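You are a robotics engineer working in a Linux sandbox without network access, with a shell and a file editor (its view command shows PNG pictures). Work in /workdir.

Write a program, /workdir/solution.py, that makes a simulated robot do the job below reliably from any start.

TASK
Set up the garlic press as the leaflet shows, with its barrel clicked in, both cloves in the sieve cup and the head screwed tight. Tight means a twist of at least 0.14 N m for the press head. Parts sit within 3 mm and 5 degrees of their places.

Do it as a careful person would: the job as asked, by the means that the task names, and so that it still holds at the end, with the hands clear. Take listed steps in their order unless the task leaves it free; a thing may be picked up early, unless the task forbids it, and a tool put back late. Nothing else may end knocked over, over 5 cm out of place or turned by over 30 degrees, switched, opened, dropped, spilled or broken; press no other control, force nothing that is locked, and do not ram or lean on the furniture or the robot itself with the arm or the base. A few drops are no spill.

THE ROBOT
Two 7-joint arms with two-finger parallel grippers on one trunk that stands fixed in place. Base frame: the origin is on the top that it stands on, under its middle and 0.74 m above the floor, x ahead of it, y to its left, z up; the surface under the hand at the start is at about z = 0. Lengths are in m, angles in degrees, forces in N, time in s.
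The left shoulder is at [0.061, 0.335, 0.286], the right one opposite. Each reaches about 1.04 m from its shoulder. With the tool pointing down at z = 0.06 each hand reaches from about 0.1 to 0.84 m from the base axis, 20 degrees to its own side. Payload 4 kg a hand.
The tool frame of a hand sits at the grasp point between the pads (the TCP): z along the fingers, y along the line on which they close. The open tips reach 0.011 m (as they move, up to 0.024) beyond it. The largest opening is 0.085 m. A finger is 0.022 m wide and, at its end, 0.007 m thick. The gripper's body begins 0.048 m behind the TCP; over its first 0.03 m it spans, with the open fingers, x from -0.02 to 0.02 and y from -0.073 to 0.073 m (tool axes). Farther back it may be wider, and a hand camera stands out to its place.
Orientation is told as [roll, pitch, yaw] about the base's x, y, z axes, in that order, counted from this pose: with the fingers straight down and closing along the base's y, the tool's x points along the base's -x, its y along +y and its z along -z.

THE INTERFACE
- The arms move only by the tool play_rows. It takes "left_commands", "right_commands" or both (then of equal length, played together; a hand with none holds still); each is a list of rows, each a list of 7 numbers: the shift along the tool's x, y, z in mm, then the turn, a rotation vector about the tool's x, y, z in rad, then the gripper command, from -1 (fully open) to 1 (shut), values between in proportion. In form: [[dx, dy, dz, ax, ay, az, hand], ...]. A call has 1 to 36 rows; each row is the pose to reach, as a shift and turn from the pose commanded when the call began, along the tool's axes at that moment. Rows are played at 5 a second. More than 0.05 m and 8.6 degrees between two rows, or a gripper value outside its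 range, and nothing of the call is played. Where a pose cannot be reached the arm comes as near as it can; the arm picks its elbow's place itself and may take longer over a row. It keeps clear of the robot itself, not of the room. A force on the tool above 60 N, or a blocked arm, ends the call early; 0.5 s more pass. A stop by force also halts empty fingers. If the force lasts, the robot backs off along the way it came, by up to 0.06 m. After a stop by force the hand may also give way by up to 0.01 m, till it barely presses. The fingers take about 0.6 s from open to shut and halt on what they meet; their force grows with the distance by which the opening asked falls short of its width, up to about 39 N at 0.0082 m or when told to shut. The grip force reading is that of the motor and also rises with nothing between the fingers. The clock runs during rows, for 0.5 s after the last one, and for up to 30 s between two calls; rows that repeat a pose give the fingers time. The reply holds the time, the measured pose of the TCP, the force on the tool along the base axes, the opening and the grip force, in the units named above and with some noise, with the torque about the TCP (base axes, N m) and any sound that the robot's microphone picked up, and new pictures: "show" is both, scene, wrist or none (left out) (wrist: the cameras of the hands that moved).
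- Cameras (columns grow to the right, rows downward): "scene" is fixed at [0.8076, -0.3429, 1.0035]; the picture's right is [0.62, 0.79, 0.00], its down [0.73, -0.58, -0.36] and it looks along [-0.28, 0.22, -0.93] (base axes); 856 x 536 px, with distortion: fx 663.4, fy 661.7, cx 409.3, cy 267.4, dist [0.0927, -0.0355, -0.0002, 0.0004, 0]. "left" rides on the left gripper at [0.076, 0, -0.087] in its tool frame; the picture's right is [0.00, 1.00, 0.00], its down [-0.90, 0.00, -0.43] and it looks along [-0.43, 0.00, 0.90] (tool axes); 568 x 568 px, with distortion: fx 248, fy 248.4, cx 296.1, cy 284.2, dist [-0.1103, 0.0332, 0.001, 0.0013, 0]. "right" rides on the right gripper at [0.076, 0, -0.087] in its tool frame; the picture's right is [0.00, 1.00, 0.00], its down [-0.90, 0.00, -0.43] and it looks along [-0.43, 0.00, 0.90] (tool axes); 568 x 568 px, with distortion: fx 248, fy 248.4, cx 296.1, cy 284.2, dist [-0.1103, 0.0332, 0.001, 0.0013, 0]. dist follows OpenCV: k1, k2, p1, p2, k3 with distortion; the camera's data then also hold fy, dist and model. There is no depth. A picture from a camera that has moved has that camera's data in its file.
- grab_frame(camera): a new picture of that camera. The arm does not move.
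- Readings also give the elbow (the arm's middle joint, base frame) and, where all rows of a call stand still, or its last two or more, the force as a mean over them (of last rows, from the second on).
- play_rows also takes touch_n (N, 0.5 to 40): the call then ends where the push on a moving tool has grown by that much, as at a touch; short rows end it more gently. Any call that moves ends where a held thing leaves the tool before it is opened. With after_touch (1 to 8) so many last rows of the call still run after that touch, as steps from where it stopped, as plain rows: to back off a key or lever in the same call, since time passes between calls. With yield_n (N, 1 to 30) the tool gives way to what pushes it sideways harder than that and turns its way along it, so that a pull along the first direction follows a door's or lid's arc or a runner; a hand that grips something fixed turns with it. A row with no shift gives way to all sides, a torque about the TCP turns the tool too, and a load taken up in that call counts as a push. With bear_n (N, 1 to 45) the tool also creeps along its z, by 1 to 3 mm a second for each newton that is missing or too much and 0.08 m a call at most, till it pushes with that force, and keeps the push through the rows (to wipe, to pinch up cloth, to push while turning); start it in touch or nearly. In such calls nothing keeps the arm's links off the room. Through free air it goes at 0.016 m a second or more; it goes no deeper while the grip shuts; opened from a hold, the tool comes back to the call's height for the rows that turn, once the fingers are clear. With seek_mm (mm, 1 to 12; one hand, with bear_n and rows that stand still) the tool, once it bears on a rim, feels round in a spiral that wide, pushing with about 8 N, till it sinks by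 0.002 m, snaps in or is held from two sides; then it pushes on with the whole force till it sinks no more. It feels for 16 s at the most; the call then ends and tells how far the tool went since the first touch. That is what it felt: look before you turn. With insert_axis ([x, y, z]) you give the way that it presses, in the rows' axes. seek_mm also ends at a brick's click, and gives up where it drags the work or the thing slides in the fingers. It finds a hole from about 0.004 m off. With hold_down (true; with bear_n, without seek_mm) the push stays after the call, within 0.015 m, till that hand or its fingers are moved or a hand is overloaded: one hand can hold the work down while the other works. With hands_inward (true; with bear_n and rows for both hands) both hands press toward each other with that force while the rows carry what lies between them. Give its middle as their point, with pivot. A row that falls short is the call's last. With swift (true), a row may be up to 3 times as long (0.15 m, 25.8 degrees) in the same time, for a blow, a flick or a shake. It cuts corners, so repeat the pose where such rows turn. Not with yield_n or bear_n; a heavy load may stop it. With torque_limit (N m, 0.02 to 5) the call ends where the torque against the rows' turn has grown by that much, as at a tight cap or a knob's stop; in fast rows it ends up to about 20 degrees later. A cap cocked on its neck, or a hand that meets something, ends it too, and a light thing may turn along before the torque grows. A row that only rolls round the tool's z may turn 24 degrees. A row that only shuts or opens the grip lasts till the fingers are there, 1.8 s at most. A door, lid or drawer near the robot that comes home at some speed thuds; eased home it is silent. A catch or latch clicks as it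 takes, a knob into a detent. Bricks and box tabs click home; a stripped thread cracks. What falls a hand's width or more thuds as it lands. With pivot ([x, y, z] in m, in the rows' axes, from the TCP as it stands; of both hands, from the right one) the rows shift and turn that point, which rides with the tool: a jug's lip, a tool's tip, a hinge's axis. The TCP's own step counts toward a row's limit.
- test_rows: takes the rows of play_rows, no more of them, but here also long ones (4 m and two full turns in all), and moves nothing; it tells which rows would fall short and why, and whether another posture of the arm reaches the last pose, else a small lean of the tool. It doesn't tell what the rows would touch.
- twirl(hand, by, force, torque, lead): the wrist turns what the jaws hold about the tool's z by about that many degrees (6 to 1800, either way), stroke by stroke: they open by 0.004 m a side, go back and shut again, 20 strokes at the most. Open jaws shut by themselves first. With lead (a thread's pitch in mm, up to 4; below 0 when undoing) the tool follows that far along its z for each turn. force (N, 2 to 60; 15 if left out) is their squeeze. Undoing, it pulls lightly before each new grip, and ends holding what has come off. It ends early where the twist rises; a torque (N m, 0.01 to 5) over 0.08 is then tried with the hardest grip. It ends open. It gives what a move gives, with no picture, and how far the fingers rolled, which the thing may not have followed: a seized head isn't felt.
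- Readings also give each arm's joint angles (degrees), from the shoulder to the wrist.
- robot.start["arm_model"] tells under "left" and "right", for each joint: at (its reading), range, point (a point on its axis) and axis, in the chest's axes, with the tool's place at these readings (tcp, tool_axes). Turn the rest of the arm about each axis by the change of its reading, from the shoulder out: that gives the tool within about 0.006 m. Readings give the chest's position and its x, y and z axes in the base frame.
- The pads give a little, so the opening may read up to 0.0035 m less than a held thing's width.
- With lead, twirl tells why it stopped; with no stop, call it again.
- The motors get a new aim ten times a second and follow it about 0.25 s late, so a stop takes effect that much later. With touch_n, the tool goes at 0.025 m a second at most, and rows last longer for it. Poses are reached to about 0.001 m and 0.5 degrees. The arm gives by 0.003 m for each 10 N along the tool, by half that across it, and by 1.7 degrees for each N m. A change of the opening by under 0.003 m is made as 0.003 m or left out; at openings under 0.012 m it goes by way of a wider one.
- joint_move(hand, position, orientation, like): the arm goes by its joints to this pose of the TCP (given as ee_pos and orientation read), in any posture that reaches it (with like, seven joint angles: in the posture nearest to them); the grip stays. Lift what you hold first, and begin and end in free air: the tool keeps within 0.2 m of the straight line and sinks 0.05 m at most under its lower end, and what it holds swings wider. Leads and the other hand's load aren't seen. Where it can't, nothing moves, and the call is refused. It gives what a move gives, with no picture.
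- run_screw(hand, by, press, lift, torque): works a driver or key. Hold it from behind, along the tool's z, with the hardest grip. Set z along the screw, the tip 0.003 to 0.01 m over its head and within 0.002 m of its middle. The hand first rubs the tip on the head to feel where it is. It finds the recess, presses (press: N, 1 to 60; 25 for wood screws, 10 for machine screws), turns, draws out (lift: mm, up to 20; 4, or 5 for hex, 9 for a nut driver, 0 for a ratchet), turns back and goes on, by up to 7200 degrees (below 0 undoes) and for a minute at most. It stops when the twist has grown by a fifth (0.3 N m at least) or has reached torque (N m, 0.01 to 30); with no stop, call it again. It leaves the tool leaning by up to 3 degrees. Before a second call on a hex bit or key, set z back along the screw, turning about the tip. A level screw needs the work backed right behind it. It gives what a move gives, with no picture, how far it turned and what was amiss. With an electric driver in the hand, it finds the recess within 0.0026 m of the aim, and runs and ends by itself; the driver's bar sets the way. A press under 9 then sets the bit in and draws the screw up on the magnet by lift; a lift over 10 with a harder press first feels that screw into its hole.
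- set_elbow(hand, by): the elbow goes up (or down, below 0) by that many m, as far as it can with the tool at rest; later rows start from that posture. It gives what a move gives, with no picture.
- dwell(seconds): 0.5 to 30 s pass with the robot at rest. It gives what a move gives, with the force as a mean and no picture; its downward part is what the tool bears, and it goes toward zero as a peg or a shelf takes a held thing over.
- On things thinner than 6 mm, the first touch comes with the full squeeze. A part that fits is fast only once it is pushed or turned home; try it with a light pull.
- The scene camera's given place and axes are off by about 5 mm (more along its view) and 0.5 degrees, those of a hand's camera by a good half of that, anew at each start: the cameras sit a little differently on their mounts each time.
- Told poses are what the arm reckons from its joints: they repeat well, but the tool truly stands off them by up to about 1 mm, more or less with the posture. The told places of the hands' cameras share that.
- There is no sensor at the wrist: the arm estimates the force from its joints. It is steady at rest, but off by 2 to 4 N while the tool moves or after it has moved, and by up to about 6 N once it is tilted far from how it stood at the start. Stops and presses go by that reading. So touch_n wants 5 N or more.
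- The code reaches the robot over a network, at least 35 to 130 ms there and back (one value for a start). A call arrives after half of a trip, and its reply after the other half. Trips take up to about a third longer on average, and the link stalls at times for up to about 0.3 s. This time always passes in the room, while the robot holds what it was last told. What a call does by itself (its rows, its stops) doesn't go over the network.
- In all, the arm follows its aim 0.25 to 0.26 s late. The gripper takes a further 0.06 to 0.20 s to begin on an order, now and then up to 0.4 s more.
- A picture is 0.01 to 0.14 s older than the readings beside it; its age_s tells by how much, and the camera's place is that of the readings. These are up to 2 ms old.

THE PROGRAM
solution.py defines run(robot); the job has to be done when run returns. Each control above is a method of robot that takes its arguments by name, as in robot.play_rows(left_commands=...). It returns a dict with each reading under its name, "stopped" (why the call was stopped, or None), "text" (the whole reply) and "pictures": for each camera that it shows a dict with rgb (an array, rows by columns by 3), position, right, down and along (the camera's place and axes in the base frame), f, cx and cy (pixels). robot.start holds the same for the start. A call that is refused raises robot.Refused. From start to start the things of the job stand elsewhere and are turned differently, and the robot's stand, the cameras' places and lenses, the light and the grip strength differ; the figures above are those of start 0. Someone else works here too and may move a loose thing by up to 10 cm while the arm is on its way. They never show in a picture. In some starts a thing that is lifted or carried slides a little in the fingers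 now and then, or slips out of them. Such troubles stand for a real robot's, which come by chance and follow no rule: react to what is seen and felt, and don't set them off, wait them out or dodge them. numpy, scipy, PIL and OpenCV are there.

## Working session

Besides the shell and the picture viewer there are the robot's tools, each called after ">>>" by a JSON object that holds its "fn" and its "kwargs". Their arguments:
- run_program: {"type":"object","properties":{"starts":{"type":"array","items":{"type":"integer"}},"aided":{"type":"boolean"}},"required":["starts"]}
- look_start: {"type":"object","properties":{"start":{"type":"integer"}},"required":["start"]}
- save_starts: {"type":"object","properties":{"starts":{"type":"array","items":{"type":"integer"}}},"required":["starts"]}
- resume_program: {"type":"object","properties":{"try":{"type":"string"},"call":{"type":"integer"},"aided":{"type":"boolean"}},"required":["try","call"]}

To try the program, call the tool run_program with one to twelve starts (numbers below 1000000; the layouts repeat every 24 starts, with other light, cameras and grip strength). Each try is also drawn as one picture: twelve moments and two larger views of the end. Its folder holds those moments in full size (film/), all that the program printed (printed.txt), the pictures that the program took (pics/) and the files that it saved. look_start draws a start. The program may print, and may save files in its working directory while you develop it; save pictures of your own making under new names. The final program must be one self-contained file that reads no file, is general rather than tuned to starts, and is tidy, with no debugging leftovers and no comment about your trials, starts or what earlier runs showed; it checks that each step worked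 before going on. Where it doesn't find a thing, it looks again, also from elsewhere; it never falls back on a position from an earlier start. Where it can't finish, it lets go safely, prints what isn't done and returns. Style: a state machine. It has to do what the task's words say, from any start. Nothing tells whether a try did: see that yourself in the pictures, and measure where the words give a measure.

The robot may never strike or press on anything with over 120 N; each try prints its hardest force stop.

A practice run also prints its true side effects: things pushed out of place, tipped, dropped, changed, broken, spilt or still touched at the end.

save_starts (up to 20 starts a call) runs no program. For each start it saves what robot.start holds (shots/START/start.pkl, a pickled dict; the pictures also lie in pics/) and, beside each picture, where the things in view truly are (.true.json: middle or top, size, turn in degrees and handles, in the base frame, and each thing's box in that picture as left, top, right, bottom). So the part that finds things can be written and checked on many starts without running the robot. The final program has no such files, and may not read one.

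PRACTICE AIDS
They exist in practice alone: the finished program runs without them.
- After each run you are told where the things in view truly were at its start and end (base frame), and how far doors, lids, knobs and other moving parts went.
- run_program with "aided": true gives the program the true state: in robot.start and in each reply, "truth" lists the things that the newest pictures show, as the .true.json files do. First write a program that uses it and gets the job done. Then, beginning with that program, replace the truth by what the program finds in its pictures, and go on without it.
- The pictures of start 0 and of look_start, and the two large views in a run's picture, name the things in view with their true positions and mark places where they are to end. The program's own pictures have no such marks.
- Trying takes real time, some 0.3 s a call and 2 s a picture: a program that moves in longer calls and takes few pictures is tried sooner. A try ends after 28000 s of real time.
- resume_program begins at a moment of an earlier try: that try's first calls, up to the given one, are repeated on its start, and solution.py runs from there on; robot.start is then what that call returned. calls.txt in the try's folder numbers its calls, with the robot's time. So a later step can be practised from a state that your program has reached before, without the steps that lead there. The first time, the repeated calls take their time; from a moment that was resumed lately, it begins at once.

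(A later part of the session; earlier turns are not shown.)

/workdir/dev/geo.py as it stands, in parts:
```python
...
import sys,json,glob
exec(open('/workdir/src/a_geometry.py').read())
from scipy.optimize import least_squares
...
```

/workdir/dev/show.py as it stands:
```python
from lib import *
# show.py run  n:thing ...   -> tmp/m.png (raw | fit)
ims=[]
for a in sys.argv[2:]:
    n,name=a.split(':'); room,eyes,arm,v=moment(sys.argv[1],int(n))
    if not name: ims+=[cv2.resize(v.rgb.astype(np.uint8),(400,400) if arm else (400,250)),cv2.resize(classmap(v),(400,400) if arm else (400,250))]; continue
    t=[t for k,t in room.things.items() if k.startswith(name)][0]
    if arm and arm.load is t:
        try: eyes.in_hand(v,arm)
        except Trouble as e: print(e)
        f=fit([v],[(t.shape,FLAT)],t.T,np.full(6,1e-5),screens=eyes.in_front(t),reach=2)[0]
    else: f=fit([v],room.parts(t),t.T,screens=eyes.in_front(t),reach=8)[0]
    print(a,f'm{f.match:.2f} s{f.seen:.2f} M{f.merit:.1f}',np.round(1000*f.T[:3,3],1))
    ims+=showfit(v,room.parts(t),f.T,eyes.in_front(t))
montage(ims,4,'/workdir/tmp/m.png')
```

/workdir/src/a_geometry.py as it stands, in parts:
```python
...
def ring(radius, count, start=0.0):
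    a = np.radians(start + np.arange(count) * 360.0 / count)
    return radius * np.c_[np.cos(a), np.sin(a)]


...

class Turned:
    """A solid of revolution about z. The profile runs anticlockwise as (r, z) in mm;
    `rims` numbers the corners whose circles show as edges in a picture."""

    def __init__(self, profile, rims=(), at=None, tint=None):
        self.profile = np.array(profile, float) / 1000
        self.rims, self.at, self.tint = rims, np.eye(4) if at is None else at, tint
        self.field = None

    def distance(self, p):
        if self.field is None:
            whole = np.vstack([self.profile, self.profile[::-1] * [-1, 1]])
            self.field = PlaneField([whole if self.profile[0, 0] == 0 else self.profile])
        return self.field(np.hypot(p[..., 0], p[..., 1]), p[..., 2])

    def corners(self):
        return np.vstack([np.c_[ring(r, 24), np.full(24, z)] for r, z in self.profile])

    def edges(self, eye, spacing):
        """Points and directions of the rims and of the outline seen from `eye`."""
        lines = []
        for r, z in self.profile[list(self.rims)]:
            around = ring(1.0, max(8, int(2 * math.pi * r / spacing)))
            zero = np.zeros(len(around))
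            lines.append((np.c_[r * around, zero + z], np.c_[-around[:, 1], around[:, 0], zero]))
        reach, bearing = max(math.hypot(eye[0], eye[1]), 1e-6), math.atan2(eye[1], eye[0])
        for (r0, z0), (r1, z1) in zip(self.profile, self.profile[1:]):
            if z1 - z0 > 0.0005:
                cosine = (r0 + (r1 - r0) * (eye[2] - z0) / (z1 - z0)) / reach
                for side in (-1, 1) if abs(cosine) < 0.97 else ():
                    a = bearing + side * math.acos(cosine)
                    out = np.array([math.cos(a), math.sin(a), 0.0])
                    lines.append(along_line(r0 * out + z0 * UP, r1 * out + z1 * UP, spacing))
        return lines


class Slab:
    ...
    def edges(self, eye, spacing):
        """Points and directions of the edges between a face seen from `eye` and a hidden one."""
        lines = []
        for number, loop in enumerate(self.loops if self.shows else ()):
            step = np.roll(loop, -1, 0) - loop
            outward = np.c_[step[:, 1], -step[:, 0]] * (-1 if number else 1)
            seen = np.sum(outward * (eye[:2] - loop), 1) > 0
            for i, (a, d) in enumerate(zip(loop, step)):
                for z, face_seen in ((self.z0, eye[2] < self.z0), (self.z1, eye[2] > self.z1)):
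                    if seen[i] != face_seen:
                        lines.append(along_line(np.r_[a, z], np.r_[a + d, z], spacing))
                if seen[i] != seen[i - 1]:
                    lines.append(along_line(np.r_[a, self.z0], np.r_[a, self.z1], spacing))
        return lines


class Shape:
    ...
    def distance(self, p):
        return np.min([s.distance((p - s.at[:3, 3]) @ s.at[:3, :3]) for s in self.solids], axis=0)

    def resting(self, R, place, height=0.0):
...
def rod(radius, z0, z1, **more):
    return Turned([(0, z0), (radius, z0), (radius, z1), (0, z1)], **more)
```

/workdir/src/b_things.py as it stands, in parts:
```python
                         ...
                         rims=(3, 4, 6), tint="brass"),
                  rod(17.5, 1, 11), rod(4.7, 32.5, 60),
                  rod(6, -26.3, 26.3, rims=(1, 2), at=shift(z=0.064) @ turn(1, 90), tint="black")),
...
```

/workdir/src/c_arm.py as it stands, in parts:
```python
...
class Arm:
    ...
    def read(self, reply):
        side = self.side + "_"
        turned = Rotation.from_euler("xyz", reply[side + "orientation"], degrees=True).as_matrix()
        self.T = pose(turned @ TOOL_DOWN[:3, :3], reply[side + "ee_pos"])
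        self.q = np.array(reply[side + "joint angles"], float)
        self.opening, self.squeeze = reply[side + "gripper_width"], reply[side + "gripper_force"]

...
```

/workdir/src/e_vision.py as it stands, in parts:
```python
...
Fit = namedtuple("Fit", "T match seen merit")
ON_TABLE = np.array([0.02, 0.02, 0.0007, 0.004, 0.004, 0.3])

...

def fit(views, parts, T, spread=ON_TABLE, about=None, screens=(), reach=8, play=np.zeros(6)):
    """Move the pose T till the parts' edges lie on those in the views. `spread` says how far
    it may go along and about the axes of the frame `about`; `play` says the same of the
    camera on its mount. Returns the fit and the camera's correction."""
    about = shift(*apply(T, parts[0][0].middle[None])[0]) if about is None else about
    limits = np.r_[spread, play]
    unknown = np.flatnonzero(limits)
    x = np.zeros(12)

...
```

```bash
cd /workdir; awk '/STATE APPROACH catch/{f=1} f' runs/019_start1/log.txt | grep -vE "follow (saucer|first|second|head|sieve)" | head -215 | cut -c1-230
```

```text
[ 14   44.2] STATE APPROACH catch cup
[ 15   48.8]     joint r 0  [500.3, -62.1, 124.0] [0.3, 0.0, 89.9] F [-0.4, -0.6, -1.0] Mz -0.22 w 0.0851 0.0 q7 -120.2 
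[ 16   50.1]     play_ r 3  [500.1, -62.2, 123.8] [0.3, 0.0, 89.9] F [-0.8, -0.3, -1.9] Mz -0.21 w 0.0692 0.1 q7 -120.2 
[ 17   51.1]     play_ r 2  [500.0, -62.1, 123.8] [-0.4, 0.1, 89.9] F [0.0, 0.3, 0.5] Mz -0.18 w 0.0692 0.0 q7 -120.7 
[ 18   51.1]    pic right
[ 18   51.1]       follow stand True m0.79 s0.55 M2.1 (452.6,-215.6,0.0) lean0.1 yaw85.3 d1.0   ERR[0.6 0.5 0. ] true tilt0 yaw-95.0
[ 18   51.1]       follow catch cup True m0.67 s1.00 M5.2 (501.8,-62.6,-0.0) lean0.0 yaw-0.0 d1.0   ERR[ 0.8  0.4 -0. ] true tilt0 yaw105.0
[ 18   51.1]       follow yoke True m0.92 s1.00 M4.1 (707.2,-63.3,4.5) lean0.0 yaw47.4 d1.8   ERR[ 1.2  0.7 -0.5] true tilt0 yaw47.0
[ 19   52.9]     play_ r 4  [501.7, -62.9, 72.9] [0.1, -0.2, 90.3] F [1.5, -0.4, -1.0] Mz 0.04 w 0.0692 0.3 q7 -119.3 
[ 20   52.9]    pic right
[ 20   52.9]       follow stand True m0.85 s0.50 M2.2 (452.7,-215.5,-0.0) lean0.0 yaw85.3 d0.8   ERR[ 0.6  0.5 -0. ] true tilt0 yaw-95.0
[ 20   52.9]       follow catch cup True m0.52 s1.00 M2.7 (501.9,-62.3,-0.1) lean0.0 yaw0.0 d0.8   ERR[ 0.9  0.7 -0.1] true tilt0 yaw105.0
[ 20   52.9]       follow yoke True m0.91 s0.71 M2.9 (707.4,-63.2,4.4) lean0.0 yaw47.1 d1.9   ERR[ 1.4  0.8 -0.6] true tilt0 yaw47.0
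[ 20   52.9] STATE GRASP catch cup
[ 21   54.3]     play_ r 2  [502.4, -62.8, 68.6] [0.0, -0.2, 89.8] F [-0.4, 1.0, 0.8] Mz -0.06 w 0.0692 0.0 q7 -119.7 
[ 22   55.3]     play_ r 2  [502.0, -61.8, 68.7] [0.0, -0.2, 89.8] F [-0.7, 1.1, -0.4] Mz -0.08 w 0.0692 0.0 q7 -119.8 
[ 23   56.2]     play_ r 2  [502.0, -61.7, 68.7] [-0.2, 0.2, 90.3] F [1.3, -1.2, -1.1] Mz -0.09 w 0.0692 0.0 q7 -119.9 
[ 24   58.4]     play_ r 3 {'touch_n': 9} [501.5, -63.4, 33.1] [0.3, 0.1, 90.0] F [0.3, 0.0, -1.7] Mz -0.09 w 0.0692 0.0 q7 -119.4 
[ 25   60.0]     play_ r 3  [501.5, -63.5, 33.4] [0.2, 0.1, 89.9] F [0.5, 0.9, -1.7] Mz -0.11 w 0.0531 36.9 q7 -119.4 
[ 26   61.3]     play_ r 4  [501.7, -63.1, 68.4] [0.2, 0.1, 89.9] F [1.3, -1.2, -1.1] Mz -0.14 w 0.0531 36.1 q7 -119.3 
[ 26   61.3] STATE CARRY catch cup
[ 27   62.9]     joint r 0  [491.4, -127.2, 143.7] [0.1, 0.2, 94.0] F [-2.0, 0.3, -3.6] Mz -0.09 w 0.0531 37.1 q7 -110.2 
[ 28   64.3]     joint r 0  [452.2, -216.1, 148.0] [-0.1, -0.1, 100.0] F [-0.4, 0.6, -1.4] Mz -0.08 w 0.0531 36.7 q7 -95.4 
[ 28   64.3] STATE FIT catch cup
[ 29   64.3]    pic right
[ 29   64.3]       in_hand ['m0.64 s0.86 M4.0', 'm0.63 s0.86 M3.9', 'm0.52 s0.85 M2.4', 'm0.47 s0.87 M1.7'] vs nominal [-1.1 -0.1  0.2  0.   0.7 -0. ] (452.2,-215.3,114.2) lean0.6 yaw10.0   ERR[ 0.1 -0.1 -0.8] true tilt0 yaw115.0
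[ 29   64.3]       follow stand True m0.93 s0.63 M3.2 (452.7,-216.0,-0.3) lean0.0 yaw85.3 d1.1   ERR[ 0.7  0.  -0.3] true tilt0 yaw-95.0
[ 29   64.3]       follow yoke True m0.92 s1.00 M4.1 (707.7,-63.0,4.2) lean0.0 yaw47.4 d1.9   ERR[ 1.7  1.  -0.8] true tilt0 yaw47.0
[ 30   66.9]     play_ r 6  [452.5, -217.1, 58.9] [0.0, 0.0, 100.0] F [-2.0, 0.5, -0.6] Mz -0.09 w 0.0531 36.7 q7 -94.5 
[ 31   67.8]     play_ r 2  [453.0, -217.6, 60.2] [-0.2, -1.0, 100.1] F [-0.4, -0.4, -0.7] Mz -0.11 w 0.0531 36.3 q7 -93.2 
[ 32   68.8]     play_ r 2  [453.1, -217.5, 59.9] [0.3, -0.8, 100.1] F [0.6, 1.0, -0.5] Mz -0.12 w 0.0531 36.5 q7 -93.5 
[ 33   68.8]    pic right
[ 33   68.8]       in_hand ['m0.79 s0.86 M6.2', 'm0.68 s0.86 M4.6', 'm0.64 s0.86 M4.1', 'm0.67 s0.87 M4.5'] vs nominal [-0.9 -0.  -0.3 -0.  -0.1 -0. ] (452.7,-216.1,26.6) lean1.0 yaw10.1   ERR[ 0.8 -0.3 -0.4] true tilt1 yaw115.0
[ 33   68.8]       follow stand True m0.89 s0.73 M3.4 (452.6,-215.9,-0.4) lean0.0 yaw85.3 d0.8   ERR[ 0.6  0.1 -0.4] true tilt0 yaw-95.0
[ 33   68.8]       follow yoke True m0.89 s0.45 M1.6 (707.7,-63.0,4.3) lean0.0 yaw46.9 d1.9   ERR[ 1.7  1.  -0.7] true tilt0 yaw47.0
[ 34   70.6]     play_ r 2  [452.2, -216.5, 58.6] [-0.1, 0.1, 100.1] F [-0.1, 2.5, -2.1] Mz -0.05 w 0.0531 37.2 q7 -94.8 
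[ 35   71.5]     play_ r 2  [453.0, -216.5, 58.6] [-0.1, 0.1, 100.0] F [-0.6, 0.0, -1.8] Mz -0.02 w 0.0531 36.5 q7 -94.8 
[ 36   72.5]     play_ r 2  [453.1, -216.4, 58.9] [-0.1, 0.1, 100.1] F [-0.6, 0.0, -1.7] Mz 0.0 w 0.0531 36.7 q7 -94.8 
[ 37   72.5]    pic right
[ 37   72.5]       in_hand ['m0.80 s0.86 M6.3', 'm0.67 s0.86 M4.5', 'm0.76 s0.86 M5.7', 'm0.66 s0.86 M4.4'] vs nominal [-1.   0.  -0.2 -0.  -0.4 -0. ] (452.9,-215.2,25.5) lean0.3 yaw10.1   ERR[-0.1  0.7 -0.5] true tilt0 yaw115.0
[ 37   72.5]       follow stand True m0.89 s0.72 M3.4 (452.4,-215.8,-0.5) lean0.0 yaw85.4 d0.8   ERR[ 0.4  0.2 -0.5] true tilt0 yaw-95.0
[ 37   72.5]       follow yoke True m0.88 s0.46 M1.6 (707.4,-62.9,4.3) lean0.0 yaw47.0 d1.9   ERR[ 1.4  1.1 -0.7] true tilt0 yaw47.0
[ 38   74.3]     play_ r 2  [452.5, -216.8, 58.7] [0.2, 0.8, 100.1] F [-1.3, -0.2, -1.5] Mz 0.06 w 0.0531 36.3 q7 -95.6 
[ 39   75.3]     play_ r 2  [452.3, -217.6, 59.4] [-0.1, 0.1, 100.1] F [0.8, 1.2, -2.1] Mz 0.09 w 0.0531 36.7 q7 -94.6 
[ 40   76.2]     play_ r 2  [452.4, -215.9, 58.9] [-0.3, 0.6, 100.1] F [0.2, 0.7, -0.7] Mz 0.08 w 0.0531 37.0 q7 -95.5 
[ 41   77.8]     play_ r 5 {'touch_n': 8} [452.9, -216.5, 48.3] [-0.1, 0.5, 100.1] F [-1.1, -0.3, 4.3] Mz 0.05 w 0.0531 36.7 q7 -95.1 
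[ 41   77.8] STATE RELEASE catch cup
[ 42   79.6]     play_ r 3  [452.8, -216.6, 48.3] [-0.2, 0.6, 100.1] F [-0.7, 0.0, -1.1] Mz 0.04 w 0.0697 0.0 q7 -95.2 
[ 43   80.9]     play_ r 4  [452.5, -216.3, 106.1] [-0.2, 0.6, 100.1] F [-0.1, -1.4, -0.6] Mz -0.2 w 0.0697 0.0 q7 -95.1 
[ 43   80.9] STATE CHECK catch cup
[ 44   82.5]     play_ r 3  [452.5, -216.2, 106.1] [-0.2, 0.6, 100.1] F [0.1, -1.3, -0.6] Mz -0.18 w 0.0851 0.1 q7 -95.2 
[ 45   84.5]     joint r 0  [452.8, -168.2, 108.1] [0.2, 4.9, 89.9] F [-0.5, -0.8, -0.6] Mz -0.04 w 0.0851 0.1 q7 -118.6 
[ 46   84.5]    pic right
[ 46   84.5]       follow stand True m0.90 s1.00 M7.0 (452.7,-215.8,-0.4) lean0.0 yaw85.3 d0.8   ERR[ 0.6  0.3 -0.4] true tilt0 yaw-95.0
[ 46   84.5]       follow yoke True m0.97 s0.73 M3.2 (706.8,-63.0,4.3) lean0.1 yaw47.5 d2.7   ERR[ 0.8  1.  -0.7] true tilt0 yaw47.0
[ 46   84.5]       measure catch cup ['m0.87 s1.00 M7.6 (-0.2,-0.1,16.6) lean0.5 yaw-75.3']   ERR[ 0.7  0.3 -0.4] true tilt0 yaw115.0
[ 46   84.5] STATE NEXT catch cup
[ 46   84.5] STATE PLAN yoke
[ 46   84.5]       plan right w72 a15 tilt15 c2.2+0.8 SEAT (452.6,-215.7,74.6) lean0.0 yaw85.3
[ 46   84.5] STATE APPROACH yoke
[ 47   88.7]     joint r 0  [554.2, -122.9, 163.7] [-2.9, -2.3, 72.6] F [-1.1, 0.3, -1.1] Mz -0.15 w 0.0851 0.1 q7 -128.7 
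[ 48   90.3]     joint r 0  [695.7, -75.4, 105.5] [0.2, -14.9, 47.3] F [0.0, 1.7, -0.8] Mz -0.11 w 0.0851 0.1 q7 -146.0 
[ 49   91.5]     play_ r 3  [695.5, -75.1, 106.0] [0.1, -15.0, 47.5] F [0.4, 1.1, -1.4] Mz -0.1 w 0.0851 0.0 q7 -145.9 
[ 50   92.4]     play_ r 2  [695.5, -75.1, 105.8] [0.1, -15.0, 47.5] F [0.3, 1.2, -1.4] Mz -0.13 w 0.0851 0.0 q7 -145.9 
[ 51   92.4]    pic right
[ 51   92.4]       follow stand None m0.00 s0.00 M0.0 (452.7,-215.8,-0.4) lean0.0 yaw85.3 d0.8   ERR[ 0.6  0.3 -0.4] true tilt0 yaw-95.0
[ 51   92.4]       follow yoke True m0.88 s1.00 M4.1 (707.2,-63.4,3.6) lean0.1 yaw47.3 d1.0   ERR[ 1.2  0.6 -1.4] true tilt0 yaw47.0
[ 52   94.2]     play_ r 4  [705.1, -66.4, 56.8] [0.1, -15.0, 47.5] F [-0.2, 0.5, -0.4] Mz 0.0 w 0.0851 0.0 q7 -145.4 
[ 53   94.2]    pic right
[ 53   94.2]       follow stand None m0.00 s0.00 M0.0 (452.7,-215.8,-0.4) lean0.0 yaw85.3 d0.8   ERR[ 0.6  0.3 -0.4] true tilt0 yaw-95.0
[ 53   94.2]       follow yoke True m0.85 s1.00 M4.0 (707.3,-63.6,3.8) lean0.0 yaw47.4 d0.8   ERR[ 1.3  0.4 -1.2] true tilt0 yaw47.0
[ 53   94.2] STATE GRASP yoke
[ 54   95.5]     play_ r 2  [705.5, -65.6, 52.1] [-0.4, -14.9, 47.1] F [-0.7, -1.4, 0.0] Mz -0.04 w 0.0851 0.1 q7 -146.2 
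[ 55   96.4]     play_ r 2  [705.6, -65.7, 51.9] [0.1, -15.0, 47.5] F [0.0, 1.2, -0.8] Mz -0.09 w 0.0851 0.0 q7 -145.4 
[ 56   97.4]     play_ r 2  [705.6, -65.7, 52.0] [0.1, -15.0, 47.5] F [-0.2, 1.3, -0.8] Mz -0.08 w 0.0851 0.0 q7 -145.4 
[ 57   99.5]     play_ r 3 {'touch_n': 9} [711.3, -57.9, 17.9] [0.2, -14.5, 46.9] F [-0.3, -0.1, -0.1] Mz 0.02 w 0.0851 0.0 q7 -146.0 
[ 58  101.1]     play_ r 3  [711.7, -58.6, 18.9] [0.1, -14.5, 46.9] F [-1.0, -0.8, 0.0] Mz -0.06 w 0.072 36.6 q7 -146.0 
[ 59  102.5]     play_ r 4  [711.4, -58.8, 53.3] [0.1, -14.5, 46.9] F [-0.3, 0.4, -4.5] Mz 0.01 w 0.072 36.6 q7 -146.5 
[ 59  102.5] STATE CARRY yoke
[ 60  106.5]     joint r 0  [453.0, -209.4, 131.9] [0.1, -14.7, 85.1] F [0.3, 1.4, -4.8] Mz 0.03 w 0.072 36.5 q7 -82.7 
[ 60  106.5] STATE FIT yoke
[ 61  106.5]    pic right
[ 61  106.5]       in_hand ['m0.77 s0.91 M3.0', 'm0.72 s0.91 M2.7', 'm0.51 s0.90 M1.1', 'm0.66 s0.91 M2.3'] vs nominal [ 0.5 -0.1  0.2  0.  -0.7 -0.3] (452.5,-216.3,117.0) lean0.4 yaw85.4   ERR[ 0.5  0.7 -1. ] true tilt0 yaw85.0
[ 61  106.5]       follow stand True m0.90 s0.45 M3.3 (452.3,-215.7,-0.7) lean0.1 yaw85.4 d1.0   ERR[ 0.3  0.4 -0.7] true tilt0 yaw-95.0
[ 62  108.6]     play_ r 2  [452.1, -208.5, 112.3] [0.1, -14.7, 85.0] F [-0.5, 0.2, -4.7] Mz -0.08 w 0.072 36.7 q7 -81.0 
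[ 63  109.5]     play_ r 2  [453.6, -208.3, 112.6] [-0.2, -14.3, 85.7] F [0.7, 2.4, -3.1] Mz -0.01 w 0.072 36.3 q7 -81.2 
[ 64  110.5]     play_ r 2  [452.8, -208.5, 111.5] [0.2, -14.0, 85.1] F [2.2, 0.8, -2.5] Mz 0.08 w 0.072 36.8 q7 -82.0 
[ 65  110.5]    pic right
[ 65  110.5]       in_hand ['m0.78 s0.91 M3.1', 'm0.72 s0.91 M2.7', 'm0.78 s0.91 M3.1', 'm0.40 s0.91 M0.4'] vs nominal [ 0.5 -0.   0.1  0.  -0.6 -0.3] (452.3,-215.6,96.7) lean0.4 yaw85.5   ERR[ 0.3  1.4 -1.3] true tilt0 yaw85.0
[ 65  110.5]       follow stand True m0.91 s0.41 M3.0 (452.5,-215.4,-0.8) lean0.1 yaw85.4 d0.9   ERR[ 0.5  0.7 -0.8] true tilt0 yaw-95.0
[ 66  112.2]     play_ r 2  [452.7, -208.5, 112.8] [0.0, -14.3, 84.7] F [0.8, -1.8, -3.0] Mz 0.01 w 0.072 36.5 q7 -81.9 
[ 67  113.1]     play_ r 2  [452.8, -208.1, 111.7] [0.0, -14.3, 85.2] F [-0.6, -1.0, -2.2] Mz -0.02 w 0.072 36.8 q7 -81.4 
[ 68  114.1]     play_ r 2  [452.8, -208.1, 111.7] [0.0, -14.3, 85.2] F [-0.5, -0.8, -2.2] Mz 0.0 w 0.072 36.5 q7 -81.4 
[ 69  116.2]     play_ r 8 {'touch_n': 8} [452.9, -208.5, 88.5] [0.0, -14.4, 85.2] F [-1.4, -1.1, 1.9] Mz 0.04 w 0.072 37.0 q7 -79.2 
[ 69  116.2] STATE RELEASE yoke
[ 70  117.6]     play_ r 3  [453.2, -208.5, 87.5] [0.1, -14.4, 85.2] F [0.2, 1.0, -0.4] Mz 0.12 w 0.0851 0.0 q7 -79.1 
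[ 71  118.9]     play_ r 4  [451.9, -223.2, 145.5] [0.0, -14.3, 85.2] F [-2.1, -0.3, -1.7] Mz -0.31 w 0.0851 0.1 q7 -82.1 
[ 71  118.9] STATE CHECK yoke
[ 72  120.1]     play_ r 3  [451.8, -223.3, 145.5] [0.1, -14.3, 85.2] F [-2.1, -0.4, -1.7] Mz -0.31 w 0.0851 0.0 q7 -82.1 
[ 73  122.3]     joint r 0  [412.0, -191.4, 167.8] [-0.1, 5.2, 149.9] F [1.0, 0.8, -0.3] Mz -0.12 w 0.0851 0.0 q7 -58.8 
[ 74  122.3]    pic right
[ 74  122.3]       follow stand True m0.78 s1.00 M5.8 (453.2,-216.1,-0.7) lean0.1 yaw85.3 d1.1   ERR[ 1.2 -0.  -0.7] true tilt0 yaw-95.0
[ 74  122.3]       measure yoke ['m0.73 s0.92 M2.7 (-0.1,0.3,74.0) lean0.4 yaw0.3']   ERR[ 1.1  0.  -0.7] true tilt0 yaw85.0
[ 74  122.3] STATE NEXT yoke
[ 74  122.3] STATE INSPECT barrel
[ 75  125.2]     joint r 0  [650.2, -226.0, 156.3] [-0.2, 20.0, 164.9] F [-1.0, 0.0, -1.7] Mz -0.03 w 0.0851 0.2 q7 -39.2 
[ 76  125.2]    pic right
[ 76  125.2]       follow stand None m0.77 s0.12 M0.7 (454.7,-218.0,-0.7) lean0.1 yaw86.8 d1.1   ERR[ 2.7 -1.9 -0.7] true tilt0 yaw-95.0
[ 76  125.2]       follow barrel True m0.96 s1.00 M9.3 (720.5,-248.7,0.0) lean0.0 yaw-1.7 d1.1   ERR[ 0.5 -0.7  0. ] true tilt0 yaw-80.0
[ 76  125.2] STATE NEXT barrel
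[ 76  125.2] STATE PLAN barrel
[ 76  125.2]       plan right w47 a0 tilt0 c0.4+0.9 SEAT (453.2,-216.0,57.3) lean0.1 yaw10.3
[ 76  125.2] STATE APPROACH barrel
[ 77  129.9]     joint r 0  [720.5, -249.0, 139.6] [-0.1, 0.1, 148.4] F [-1.1, 0.9, -1.4] Mz -0.01 w 0.0851 0.1 q7 -38.7 
[ 78  131.4]     play_ r 3  [720.4, -248.9, 139.3] [-0.1, 0.1, 148.4] F [-1.0, 0.9, -1.4] Mz 0.0 w 0.0623 0.0 q7 -38.7 
[ 79  132.4]     play_ r 2  [720.4, -248.9, 139.4] [-0.1, 0.1, 148.4] F [-1.1, 0.9, -1.3] Mz -0.01 w 0.0623 0.1 q7 -38.7 
[ 80  132.4]    pic right
[ 80  132.4]       follow stand None m0.87 s0.10 M0.7 (453.9,-217.3,-0.7) lean0.1 yaw85.7 d1.1   ERR[ 1.9 -1.2 -0.7] true tilt0 yaw-95.0
[ 80  132.4]       follow barrel True m0.78 s1.00 M6.3 (720.0,-248.6,0.1) lean0.0 yaw-1.8 d1.0   ERR[ 0.1 -0.6  0.1] true tilt0 yaw-80.0
[ 81  134.4]     play_ r 4  [719.8, -247.9, 89.3] [0.3, -0.2, 148.1] F [-0.3, 0.7, -0.7] Mz -0.08 w 0.0623 0.1 q7 -39.2 
[ 82  134.4]    pic right
[ 82  134.4]       follow stand None m0.00 s0.00 M0.0 (453.2,-216.1,-0.7) lean0.1 yaw85.3 d1.1   ERR[ 1.2 -0.  -0.7] true tilt0 yaw-95.0
[ 82  134.4]       follow barrel True m0.75 s1.00 M6.1 (720.0,-248.2,0.2) lean0.1 yaw-2.0 d0.8   ERR[ 0.  -0.2  0.2] true tilt0 yaw-80.0
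[ 82  134.4] STATE GRASP barrel
[ 83  135.8]     play_ r 2  [720.0, -248.0, 84.3] [0.3, -0.2, 148.1] F [-1.5, 0.7, 0.0] Mz 0.04 w 0.0623 0.0 q7 -39.2 
[ 84  136.7]     play_ r 2  [720.8, -249.1, 85.0] [-0.2, 0.1, 148.1] F [-1.2, 1.3, -1.0] Mz -0.02 w 0.0623 0.1 q7 -39.0 
[ 85  137.7]     play_ r 2  [719.6, -248.1, 83.9] [-0.1, 0.0, 148.1] F [0.9, 0.7, -0.6] Mz -0.04 w 0.0623 0.2 q7 -39.1 
[ 86  139.8]     play_ r 3 {'touch_n': 9} [719.6, -248.5, 49.4] [-0.1, 0.0, 148.1] F [-1.1, 0.7, -0.7] Mz 0.04 w 0.0623 0.0 q7 -39.0 
[ 87  141.4]     play_ r 3  [719.4, -248.0, 49.3] [0.2, -0.1, 147.7] F [-0.8, 2.1, -1.3] Mz -0.01 w 0.0471 36.7 q7 -39.5 
[ 88  142.7]     play_ r 4  [720.3, -248.5, 85.7] [0.2, -0.1, 147.7] F [0.4, -0.4, -1.6] Mz 0.01 w 0.0471 36.6 q7 -39.4 
[ 88  142.7] STATE CARRY barrel
[ 89  143.6]     joint r 0  [720.7, -247.5, 89.4] [0.2, -0.1, 147.7] F [0.0, -1.2, -3.4] Mz -0.07 w 0.0471 36.5 q7 -39.5 
[ 90  146.9]     joint r 0  [452.5, -216.1, 164.2] [0.1, 0.0, 160.2] F [0.6, 0.1, -3.6] Mz -0.04 w 0.0471 37.1 q7 -36.4 
[ 90  146.9] STATE FIT barrel
[ 91  146.9]    pic right
[ 91  146.9]       in_hand ['m0.63 s0.73 M3.1', 'm0.63 s0.74 M3.1', 'm0.54 s0.73 M2.1', 'm0.65 s0.72 M3.3'] vs nominal [ 1.4  0.1 -0.3  0.1 -3.1  0. ] (451.2,-215.8,115.3) lean3.1 yaw10.2   ERR[-0.3 -0.3  0.2] true tilt0 yaw-68.0
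[ 91  146.9]       follow stand True m0.83 s0.73 M4.3 (452.1,-216.6,-0.9) lean0.1 yaw85.5 d1.1   ERR[ 0.1 -0.6 -0.9] true tilt0 yaw-95.0
[ 92  149.0]     play_ r 3  [451.1, -216.1, 132.6] [0.1, 2.8, 160.2] F [0.7, 0.4, -1.7] Mz -0.12 w 0.0471 37.0 q7 -39.0 
[ 93  149.9]     play_ r 2  [451.1, -215.5, 132.5] [0.4, 3.2, 160.2] F [1.4, 1.1, -4.0] Mz -0.15 w 0.0471 36.8 q7 -39.8 
[ 94  150.9]     play_ r 2  [450.5, -216.2, 133.2] [0.4, 3.2, 160.2] F [0.6, 0.3, -1.5] Mz -0.14 w 0.0471 36.8 q7 -39.7 
[ 95  150.9]    pic right
[ 95  150.9]       in_hand ['m0.66 s0.73 M3.4', 'm0.63 s0.74 M3.3', 'm0.64 s0.73 M3.3', 'm0.53 s0.83 M2.1'] vs nominal [ 1.7  0.2 -0.6 -0.  -2.5  0. ] (452.5,-217.5,84.6) lean0.8 yaw10.2   ERR[ 0.2 -0.1  0.6] true tilt3 yaw-68.0
[ 95  150.9]       follow stand True m0.87 s0.62 M4.0 (452.1,-216.3,-1.0) lean0.2 yaw85.4 d1.0   ERR[ 0.3 -0.2 -1. ] true tilt0 yaw-95.0
[ 96  152.8]     play_ r 2  [450.8, -215.9, 132.1] [-0.4, 2.1, 160.5] F [0.6, 0.5, -1.8] Mz -0.11 w 0.0471 36.3 q7 -37.6 
[ 97  153.8]     play_ r 2  [451.1, -215.6, 132.6] [0.3, 2.2, 160.0] F [-0.3, 1.0, -4.0] Mz -0.17 w 0.0471 37.0 q7 -39.0 
[ 98  153.8]    pic right
[ 98  153.8]       in_hand ['m0.66 s0.73 M3.4', 'm0.64 s0.74 M3.4', 'm0.64 s0.73 M3.3', 'm0.52 s0.82 M2.0'] vs nominal [ 1.6  0.2 -0.5 -0.1 -2.4  0. ] (452.3,-216.6,83.9) lean0.4 yaw10.0   ERR[ 0.4 -0.4 -0.1] true tilt2 yaw-68.0
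[ 98  153.8]       follow stand True m0.85 s0.62 M3.7 (451.9,-216.1,-1.1) lean0.3 yaw85.4 d1.0   ERR[ 0.1 -0.1 -1.1] true tilt0 yaw-95.0
[ 99  156.2]     play_ r 7 {'touch_n': 8} [450.4, -215.4, 123.8] [0.3, 2.1, 160.0] F [-1.2, 2.0, -2.2] Mz -0.15 w 0.0471 36.2 q7 -39.0 stopped in row 5 (right hand): the force on the tool changed
[100  157.2]     play_ r 2  [450.9, -215.0, 139.2] [0.3, 2.2, 160.0] F [-1.4, 0.5, -5.5] Mz -0.3 w 0.0471 36.9 q7 -39.0 
[101  157.2]    pic right
[101  157.2]       in_hand ['m0.64 s0.73 M3.2', 'm0.43 s0.75 M0.9', 'm0.59 s0.74 M2.7', 'm0.51 s0.83 M1.9'] vs nominal [ 0.9  0.1 -0.5 -0.1 -0.1  0. ] (453.2,-216.4,90.5) lean2.1 yaw10.0   ERR[0.3 0.2 0.5] true tilt4 yaw-68.0
[101  157.2]       follow stand True m0.86 s0.66 M4.1 (452.2,-216.0,-1.1) lean0.4 yaw85.4 d1.0   ERR[ 0.5  0.  -1.1] true tilt0 yaw-95.0
[102  159.2]     play_ r 2  [452.6, -215.8, 132.9] [-0.1, 0.0, 160.0] F [-0.9, -0.3, -1.8] Mz -0.14 w 0.0471 37.0 q7 -36.4 
[103  160.2]     play_ r 2  [451.4, -216.3, 132.2] [-0.1, 0.0, 160.0] F [-1.3, 0.9, -3.6] Mz -0.11 w 0.0471 36.7 q7 -36.4 
[104  161.2]     play_ r 2  [452.3, -215.9, 132.6] [0.0, -0.7, 160.0] F [1.1, -0.4, -2.3] Mz -0.07 w 0.0471 36.5 q7 -36.0 
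[105  161.2]    pic right
[105  161.2]       in_hand ['m0.67 s0.74 M3.6', 'm0.70 s0.74 M4.0', 'm0.52 s0.74 M2.0', 'm0.50 s0.80 M1.8'] vs nominal [-0.4  0.2  2.2 -0.1  1.4  0. ] (452.5,-216.2,81.1) lean0.8 yaw10.0   ERR[-0.9 -0.  -2.9] true tilt1 yaw-68.0
[105  161.2]       follow stand True m0.87 s0.64 M4.0 (451.5,-216.0,-1.0) lean0.5 yaw85.4 d1.0   ERR[-0.1  0.  -1. ] true tilt0 yaw-95.0
[106  163.2]     play_ r 2  [453.1, -215.4, 135.4] [0.2, -1.8, 160.1] F [-1.3, 2.1, -1.5] Mz -0.17 w 0.0471 36.7 q7 -35.3 
[107  164.1]     play_ r 2  [452.0, -216.1, 135.7] [0.2, -1.7, 160.1] F [-0.6, 0.7, -1.8] Mz -0.19 w 0.0471 36.4 q7 -35.2 
[108  165.1]     play_ r 2  [453.3, -216.3, 135.4] [-0.1, -2.2, 160.1] F [-0.3, 0.0, -3.2] Mz -0.15 w 0.0471 36.3 q7 -34.5 
[109  165.1]    pic right
[109  165.1]       in_hand ['m0.69 s0.73 M3.8', 'm0.58 s0.75 M2.7', 'm0.42 s0.76 M0.8', 'm0.32 s0.72 M-0.3'] vs nominal [-0.3  0.1  2.2 -0.1  1.5  0. ] (452.3,-216.0,83.9) lean0.7 yaw10.1   ERR[-0.4 -0.2 -2.1] true tilt0 yaw-68.0
[109  165.1]       follow stand True m0.85 s0.66 M3.9 (451.4,-216.3,-0.9) lean0.6 yaw85.4 d1.0   ERR[-0.1 -0.3 -0.9] true tilt0 yaw-95.0
[110  167.0]     play_ r 2  [453.3, -216.3, 135.6] [-0.1, -2.2, 160.1] F [-0.3, -0.1, -3.2] Mz -0.17 w 0.0471 36.5 q7 -34.5 
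[111  167.9]     play_ r 2  [452.3, -216.7, 136.0] [0.2, -1.7, 160.1] F [-1.1, 1.9, -1.6] Mz -0.19 w 0.0471 36.0 q7 -35.1 
[112  168.9]     play_ r 2  [453.3, -216.4, 135.1] [-0.1, -2.2, 160.1] F [-0.8, 1.0, -3.1] Mz -0.2 w 0.0471 36.9 q7 -34.5 
[113  170.9]     play_ r 7 {'touch_n': 8} [453.3, -216.0, 118.1] [-0.1, -2.2, 160.1] F [-0.6, -1.5, -1.1] Mz 0.02 w 0.0471 36.9 q7 -34.4 stopped in row 7 (right hand): the force on the tool changed
[114  171.8]     play_ r 2  [453.4, -215.9, 118.4] [-0.2, -2.2, 157.2] F [0.7, 1.7, -3.1] Mz 0.04 w 0.0471 36.8 q7 -36.7 
[115  172.8]     play_ r 2  [453.5, -215.9, 118.4] [-0.2, -2.1, 154.0] F [0.0, -0.7, -2.7] Mz 0.09 w 0.0471 36.9 q7 -39.2 
[116  173.8]     play_ r 2  [453.6, -216.0, 118.4] [-0.1, -2.1, 151.3] F [0.0, -0.2, -0.9] Mz 0.03 w 0.0471 36.7 q7 -41.3 
[117  174.7]     play_ r 2  [453.6, -215.7, 118.0] [-0.1, -2.1, 148.0] F [-1.3, 0.1, -0.4] Mz 0.0 w 0.0471 37.2 q7 -43.9 
[118  175.7]     play_ r 2  [453.5, -216.1, 118.3] [-0.1, -2.2, 145.0] F [-0.4, -0.3, -2.0] Mz -0.02 w 0.0471 37.0 q7 -46.3 
[119  176.6]     play_ r 2  [453.5, -216.0, 117.9] [-0.1, -2.2, 142.1] F [-1.3, 1.2, -2.4] Mz 0.04 w 0.0471 36.7 q7 -48.5 
[120  177.6]     play_ r 2  [453.3, -216.1, 118.3] [0.0, -1.7, 138.9] F [-0.9, 0.1, -2.8] Mz -0.03 w 0.0471 37.0 q7 -51.7 
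[121  178.5]     play_ r 2  [453.1, -216.3, 117.4] [0.1, -1.8, 136.0] F [-0.8, 1.1, -2.0] Mz 0.03 w 0.0471 36.5 q7 -53.9 
[122  179.5]     play_ r 2  [453.2, -216.4, 117.9] [0.1, -1.8, 133.3] F [-0.1, 1.9, -3.9] Mz -0.06 w 0.0471 36.9 q7 -56.1 
[123  180.4]     play_ r 2  [453.2, -216.5, 117.6] [0.1, -1.8, 130.2] F [-0.1, -1.1, -2.8] Mz 0.02 w 0.0471 36.4 q7 -58.5 
[124  181.4]     play_ r 2  [453.1, -216.2, 118.1] [0.1, -1.9, 127.0] F [1.1, 0.1, -3.9] Mz -0.02 w 0.0471 36.4 q7 -61.1 
[125  182.4]     play_ r 2  [453.1, -216.3, 118.6] [0.1, -1.9, 124.2] F [-0.4, 0.5, -3.4] Mz 0.02 w 0.0471 36.7 q7 -63.3 
[126  183.3]     play_ r 2  [453.2, -216.3, 117.9] [0.0, -1.9, 121.3] F [-1.6, 0.9, -2.1] Mz 0.06 w 0.0471 36.8 q7 -65.5 
[127  184.3]     play_ r 2  [452.9, -216.0, 118.3] [0.4, -1.9, 117.9] F [0.4, 0.2, -3.4] Mz -0.12 w 0.0471 36.8 q7 -68.4 
[128  185.2]     play_ r 2  [453.0, -216.3, 118.1] [0.3, -2.0, 115.3] F [0.8, -1.0, -2.1] Mz -0.12 w 0.0471 36.6 q7 -70.4 
[129  186.2]     play_ r 2  [453.4, -216.4, 118.4] [0.3, -2.0, 112.1] F [-0.6, 2.1, -3.8] Mz -0.14 w 0.0471 36.3 q7 -72.9 
[130  187.2]     play_ r 2  [453.1, -216.1, 118.2] [0.2, -1.5, 109.2] F [-0.9, -0.2, -1.4] Mz -0.13 w 0.0471 36.3 q7 -75.8 
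[131  188.1]     play_ r 2  [453.0, -216.2, 118.1] [0.2, -1.6, 106.0] F [0.8, 1.1, -1.3] Mz 0.01 w 0.0471 36.8 q7 -78.3 
[132  189.1]     play_ r 2  [452.8, -216.3, 118.4] [0.2, -1.7, 102.9] F [-1.7, 1.1, -3.2] Mz 0.07 w 0.0471 36.5 q7 -80.8 
[133  190.0]     play_ r 2  [453.0, -215.9, 118.1] [0.2, -1.8, 100.1] F [0.1, 1.0, -2.2] Mz 0.09 w 0.0471 36.7 q7 -83.0 
[134  191.0]     play_ r 2  [453.1, -216.3, 118.2] [0.4, -1.7, 96.9] F [0.1, 0.9, -1.3] Mz 0.01 w 0.0471 37.0 q7 -85.6 
[135  191.9]     play_ r 2  [453.3, -216.1, 118.1] [0.4, -1.8, 94.1] F [0.6, -0.4, -2.2] Mz 0.0 w 0.0471 36.9 q7 -87.8 
[136  192.9]     play_ r 2  [453.2, -216.0, 118.1] [0.4, -1.8, 90.9] F [-0.6, 0.6, -1.7] Mz -0.01 w 0.0471 36.5 q7 -90.3 
[137  193.8]     play_ r 2  [453.0, -216.4, 118.5] [0.3, -1.6, 88.0] F [0.0, 0.7, -2.4] Mz -0.14 w 0.0471 37.0 q7 -93.0 
[138  194.8]     play_ r 2  [453.3, -216.3, 118.0] [0.2, -1.7, 85.3] F [1.2, -0.3, -1.0] Mz -0.14 w 0.0471 36.5 q7 -95.1 
[139  195.7]     play_ r 2  [453.3, -216.2, 118.2] [0.6, -1.5, 82.0] F [0.7, 0.5, -2.0] Mz -0.02 w 0.0471 36.0 q7 -98.0 
[140  196.7]     play_ r 2  [453.3, -216.0, 118.0] [0.5, -1.5, 79.3] F [0.6, 1.5, -2.7] Mz -0.08 w 0.0471 36.4 q7 -100.2 
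[141  197.7]     play_ r 2  [453.4, -216.4, 117.6] [0.5, -1.5, 76.1] F [0.8, -0.6, -2.5] Mz -0.09 w 0.0471 36.4 q7 -102.7 
[142  198.6]     play_ r 2  [453.3, -216.0, 118.3] [0.3, -1.3, 73.0] F [0.0, 0.3, -2.1] Mz -0.1 w 0.0471 37.0 q7 -105.7 
[143  199.6]     play_ r 2  [453.3, -216.4, 117.4] [0.4, -1.3, 69.9] F [-0.5, -1.2, -2.5] Mz -0.13 w 0.0471 36.9 q7 -108.2 
[143  199.6] TROUBLE fit Trouble("the barrel's hexagon doesn't drop in")
[143  199.6] STATE RECOVER barrel
[144  200.7]     play_ r 3  [453.7, -215.9, 148.8] [0.3, -1.3, 69.9] F [-0.7, 1.2, 0.0] Mz -0.09 w 0.0471 37.2 q7 -110.3 
[144  200.7] STATE CARRY barrel
[145  202.4]     joint r 0  [467.4, -144.7, 202.4] [0.2, 0.2, 90.7] F [0.2, 0.6, -2.8] Mz -0.15 w 0.0471 37.2 q7 -106.2 
[146  203.9]     joint r 0  [460.3, -20.5, 85.9] [-0.1, -1.6, 120.1] F [-0.6, 1.4, -1.9] Mz 0.02 w 0.0471 36.4 q7 -94.4 
[146  203.9] STATE SET_DOWN barrel
[147  203.9]    pic right
[147  203.9]       in_hand ['m0.67 s0.74 M3.6', 'm0.57 s0.74 M2.6', 'm0.51 s0.73 M1.8', 'm0.39 s0.71 M0.4'] vs nominal [-0.5  0.1  2.4  0.   1.2  0. ] (459.9,-19.7,34.2) lean0.4 yaw-29.9   ERR[-0.1  1.1 -2.8] true tilt0 yaw-108.0
[147  203.9]       follow stand None m0.77 s0.28 M1.5 (452.4,-215.6,-0.8) lean0.6 yaw85.3 d1.0   ERR[ 0.8  0.4 -0.8] true tilt0 yaw-95.0
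[148  205.9]     play_ r 3  [460.0, -20.5, 63.9] [0.2, -1.1, 120.0] F [0.6, 2.4, -1.6] Mz -0.04 w 0.0471 36.4 q7 -94.6 
[149  207.4]     play_ r 5 {'touch_n': 6} [460.9, -20.2, 49.6] [-0.2, -1.1, 120.0] F [-0.6, -0.4, -2.0] Mz -0.01 w 0.0471 36.7 q7 -94.5 
[149  207.4] STATE RELEASE barrel
[150  208.8]     play_ r 3  [460.9, -20.2, 49.6] [-0.2, -1.1, 120.0] F [-0.1, -0.8, 0.4] Mz 0.01 w 0.0623 0.0 q7 -94.5 
[151  210.1]     play_ r 4  [461.0, -21.4, 110.4] [-0.2, -1.1, 120.0] F [0.9, -0.5, 0.9] Mz -0.16 w 0.0623 0.1 q7 -94.6 
[152  210.1]    pic right
```

```bash
cd /workdir; python dev/show.py 19 91:barrel 147:barrel 82:barrel 76:barrel 20:catch 29:catch
```

```text
91:barrel m0.65 s0.73 M3.3 [ 451.2 -215.8  115.3]
147:barrel m0.65 s0.74 M3.4 [459.9 -19.7  34.2]
82:barrel m0.75 s1.00 M6.1 [ 720.  -248.2    0.2]
76:barrel m0.96 s1.00 M9.2 [ 720.4 -248.7    0. ]
20:catch m0.52 s1.00 M2.7 [501.9 -62.3  -0.1]
29:catch m0.63 s0.86 M4.0 [ 452.2 -215.3  114.2]
```

View /workdir/tmp/m.png

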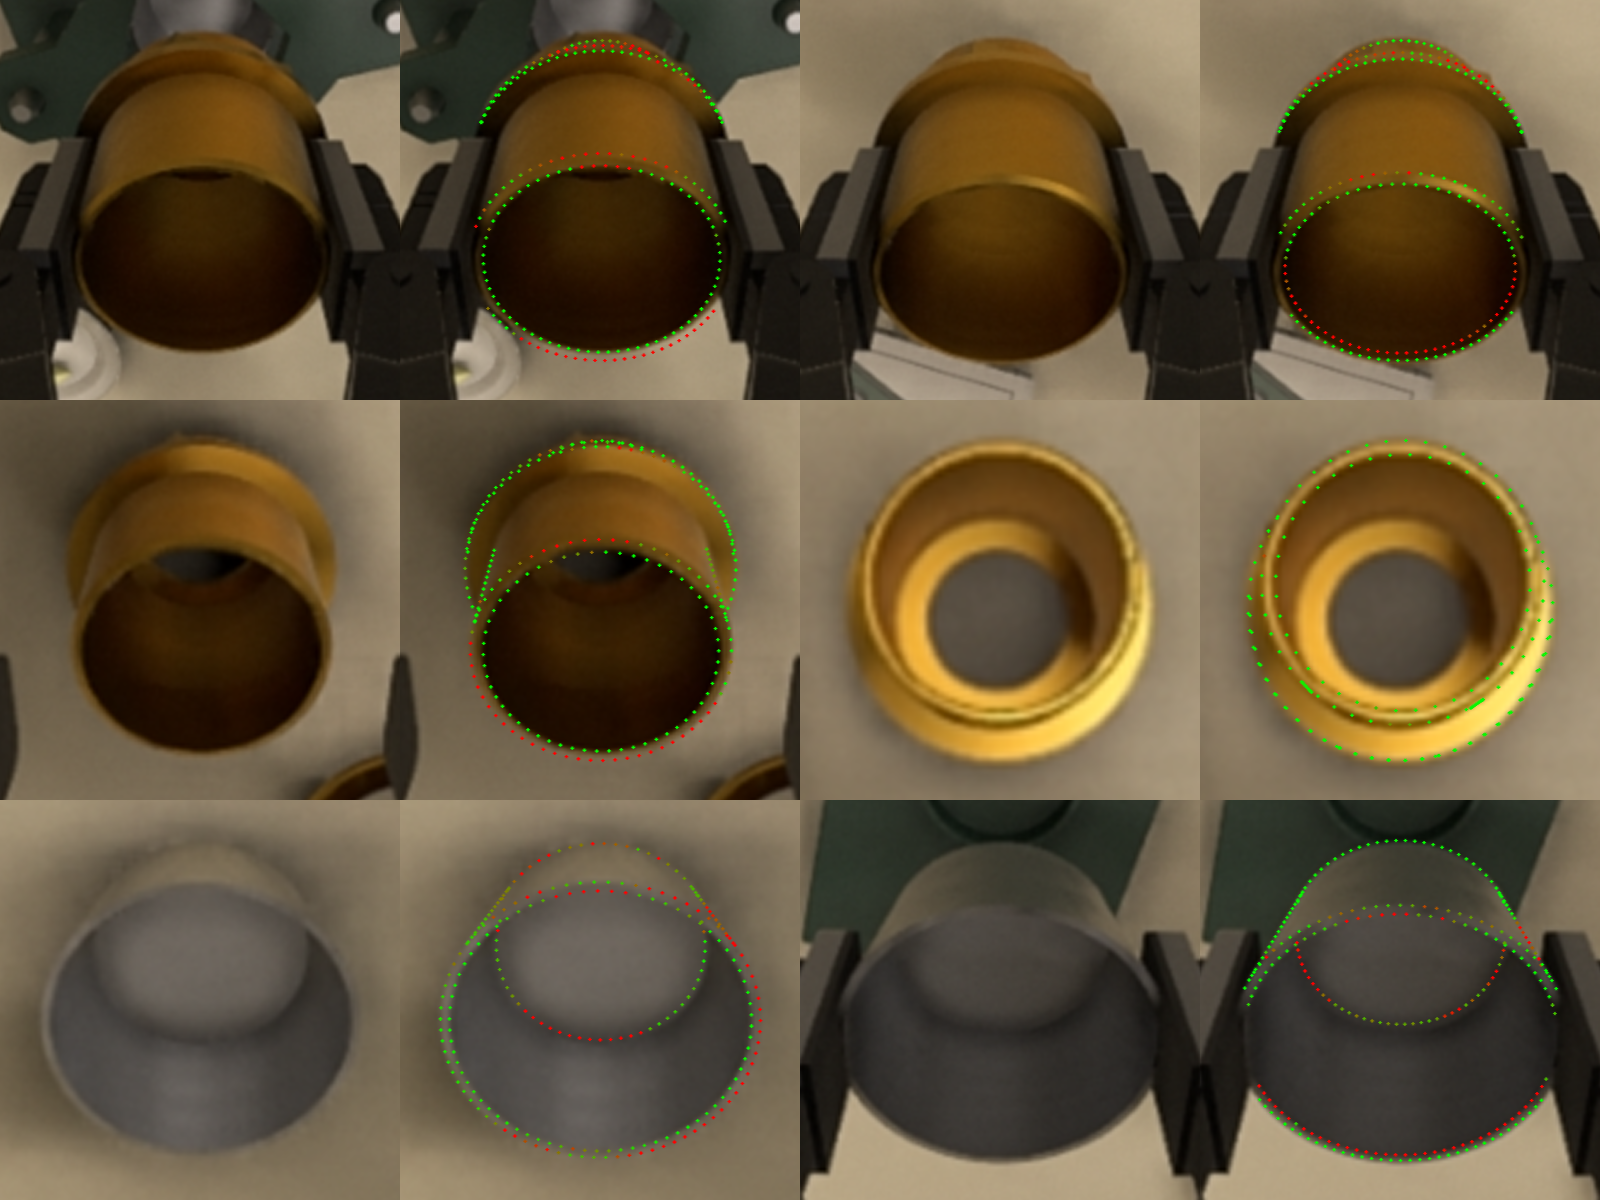

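```bash
cd /workdir; cp -r src tmp/src_v1; python - <<'E'
import re
p='src/a_geometry.py'; s=open(p).read()
a=s.index('class Turned'); b=s.index('    def distance',a)
s=s[:a]+'''class Turned:
    """A solid of revolution about z. The profile runs anticlockwise as (r, z) in mm."""

    def __init__(self, profile, at=None, tint=None, shows=True):
        self.profile = np.array(profile, float) / 1000
        self.at, self.tint, self.shows = np.eye(4) if at is None else at, tint, shows
        self.field = None

'''+s[b:]
a=s.index('    def edges(self, eye, spacing):'); b=s.index('        reach, bearing')
s=s[:a]+'''    def edges(self, eye, spacing):
        """Points and directions of the edges between a face seen from `eye` and a hidden one."""
        lines = []
        steps = np.roll(self.profile, -1, 0) - self.profile
        for (r, z), before, after in zip(self.profile, np.roll(steps, 1, 0), steps):
            if r > 0 and before[0] * after[1] > before[1] * after[0]:
                around = ring(1.0, max(8, int(2 * math.pi * r / spacing)))
                seen = [dz * (around @ eye[:2] - r) > dr * (eye[2] - z) for dr, dz in (before, after)]
                around = around[seen[0] != seen[1]]
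                lines.append((np.insert(r * around, 2, z, 1), np.insert(around[:, ::-1] * [-1, 1], 2, 0, 1)))
'''+s[b:]
s=s.replace("enumerate(self.loops if self.shows else ())","enumerate(self.loops)")
s=s.replace("for s in self.solids\n                 for p, d in s.edges(","for s in self.solids if s.shows\n                 for p, d in s.edges(")
open(p,'w').write(s)
p='src/b_things.py'; s=open(p).read()
s=re.sub(r",\s*rims=\([^)]*\)","",s)
s=s.replace("rod(17.5, 1, 11), rod(4.7, 32.5, 60),","rod(17.5, 1, 11, shows=False), rod(4.7, 32.5, 60, shows=False),")
open(p,'w').write(s)
p='src/e_vision.py'; s=open(p).read()
s=s.replace("ON_TABLE = np.array([0.02, 0.02, 0.0007, 0.004, 0.004, 0.3])","ON_TABLE = np.array([0.02, 0.02, 0, 0, 0, 0.3])\nCAMERA_PLAY = np.array([0.0004, 0.0004, 0.0004, 0.001, 0.001, 0.001])")
s=s.replace("play=np.zeros(6)):","play=CAMERA_PLAY):")
open(p,'w').write(s)
E
grep -n "rims" src/*.py; python dev/show.py 19 91:barrel 147:barrel 82:barrel 76:barrel 20:catch 29:catch
```

```text
91:barrel m0.81 s0.61 M2.7 [ 452.9 -216.1  113.2]
147:barrel m0.79 s0.62 M2.6 [460.1 -20.3  34.6]
82:barrel m0.71 s1.00 M3.6 [ 720.1 -248.4    0.1]
76:barrel m0.87 s1.00 M6.2 [ 720.5 -248.8   -0. ]
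20:catch m0.42 s1.00 M0.6 [501.9 -62.4  -0. ]
29:catch m0.86 s0.83 M3.7 [ 452.2 -215.2  114.1]
```

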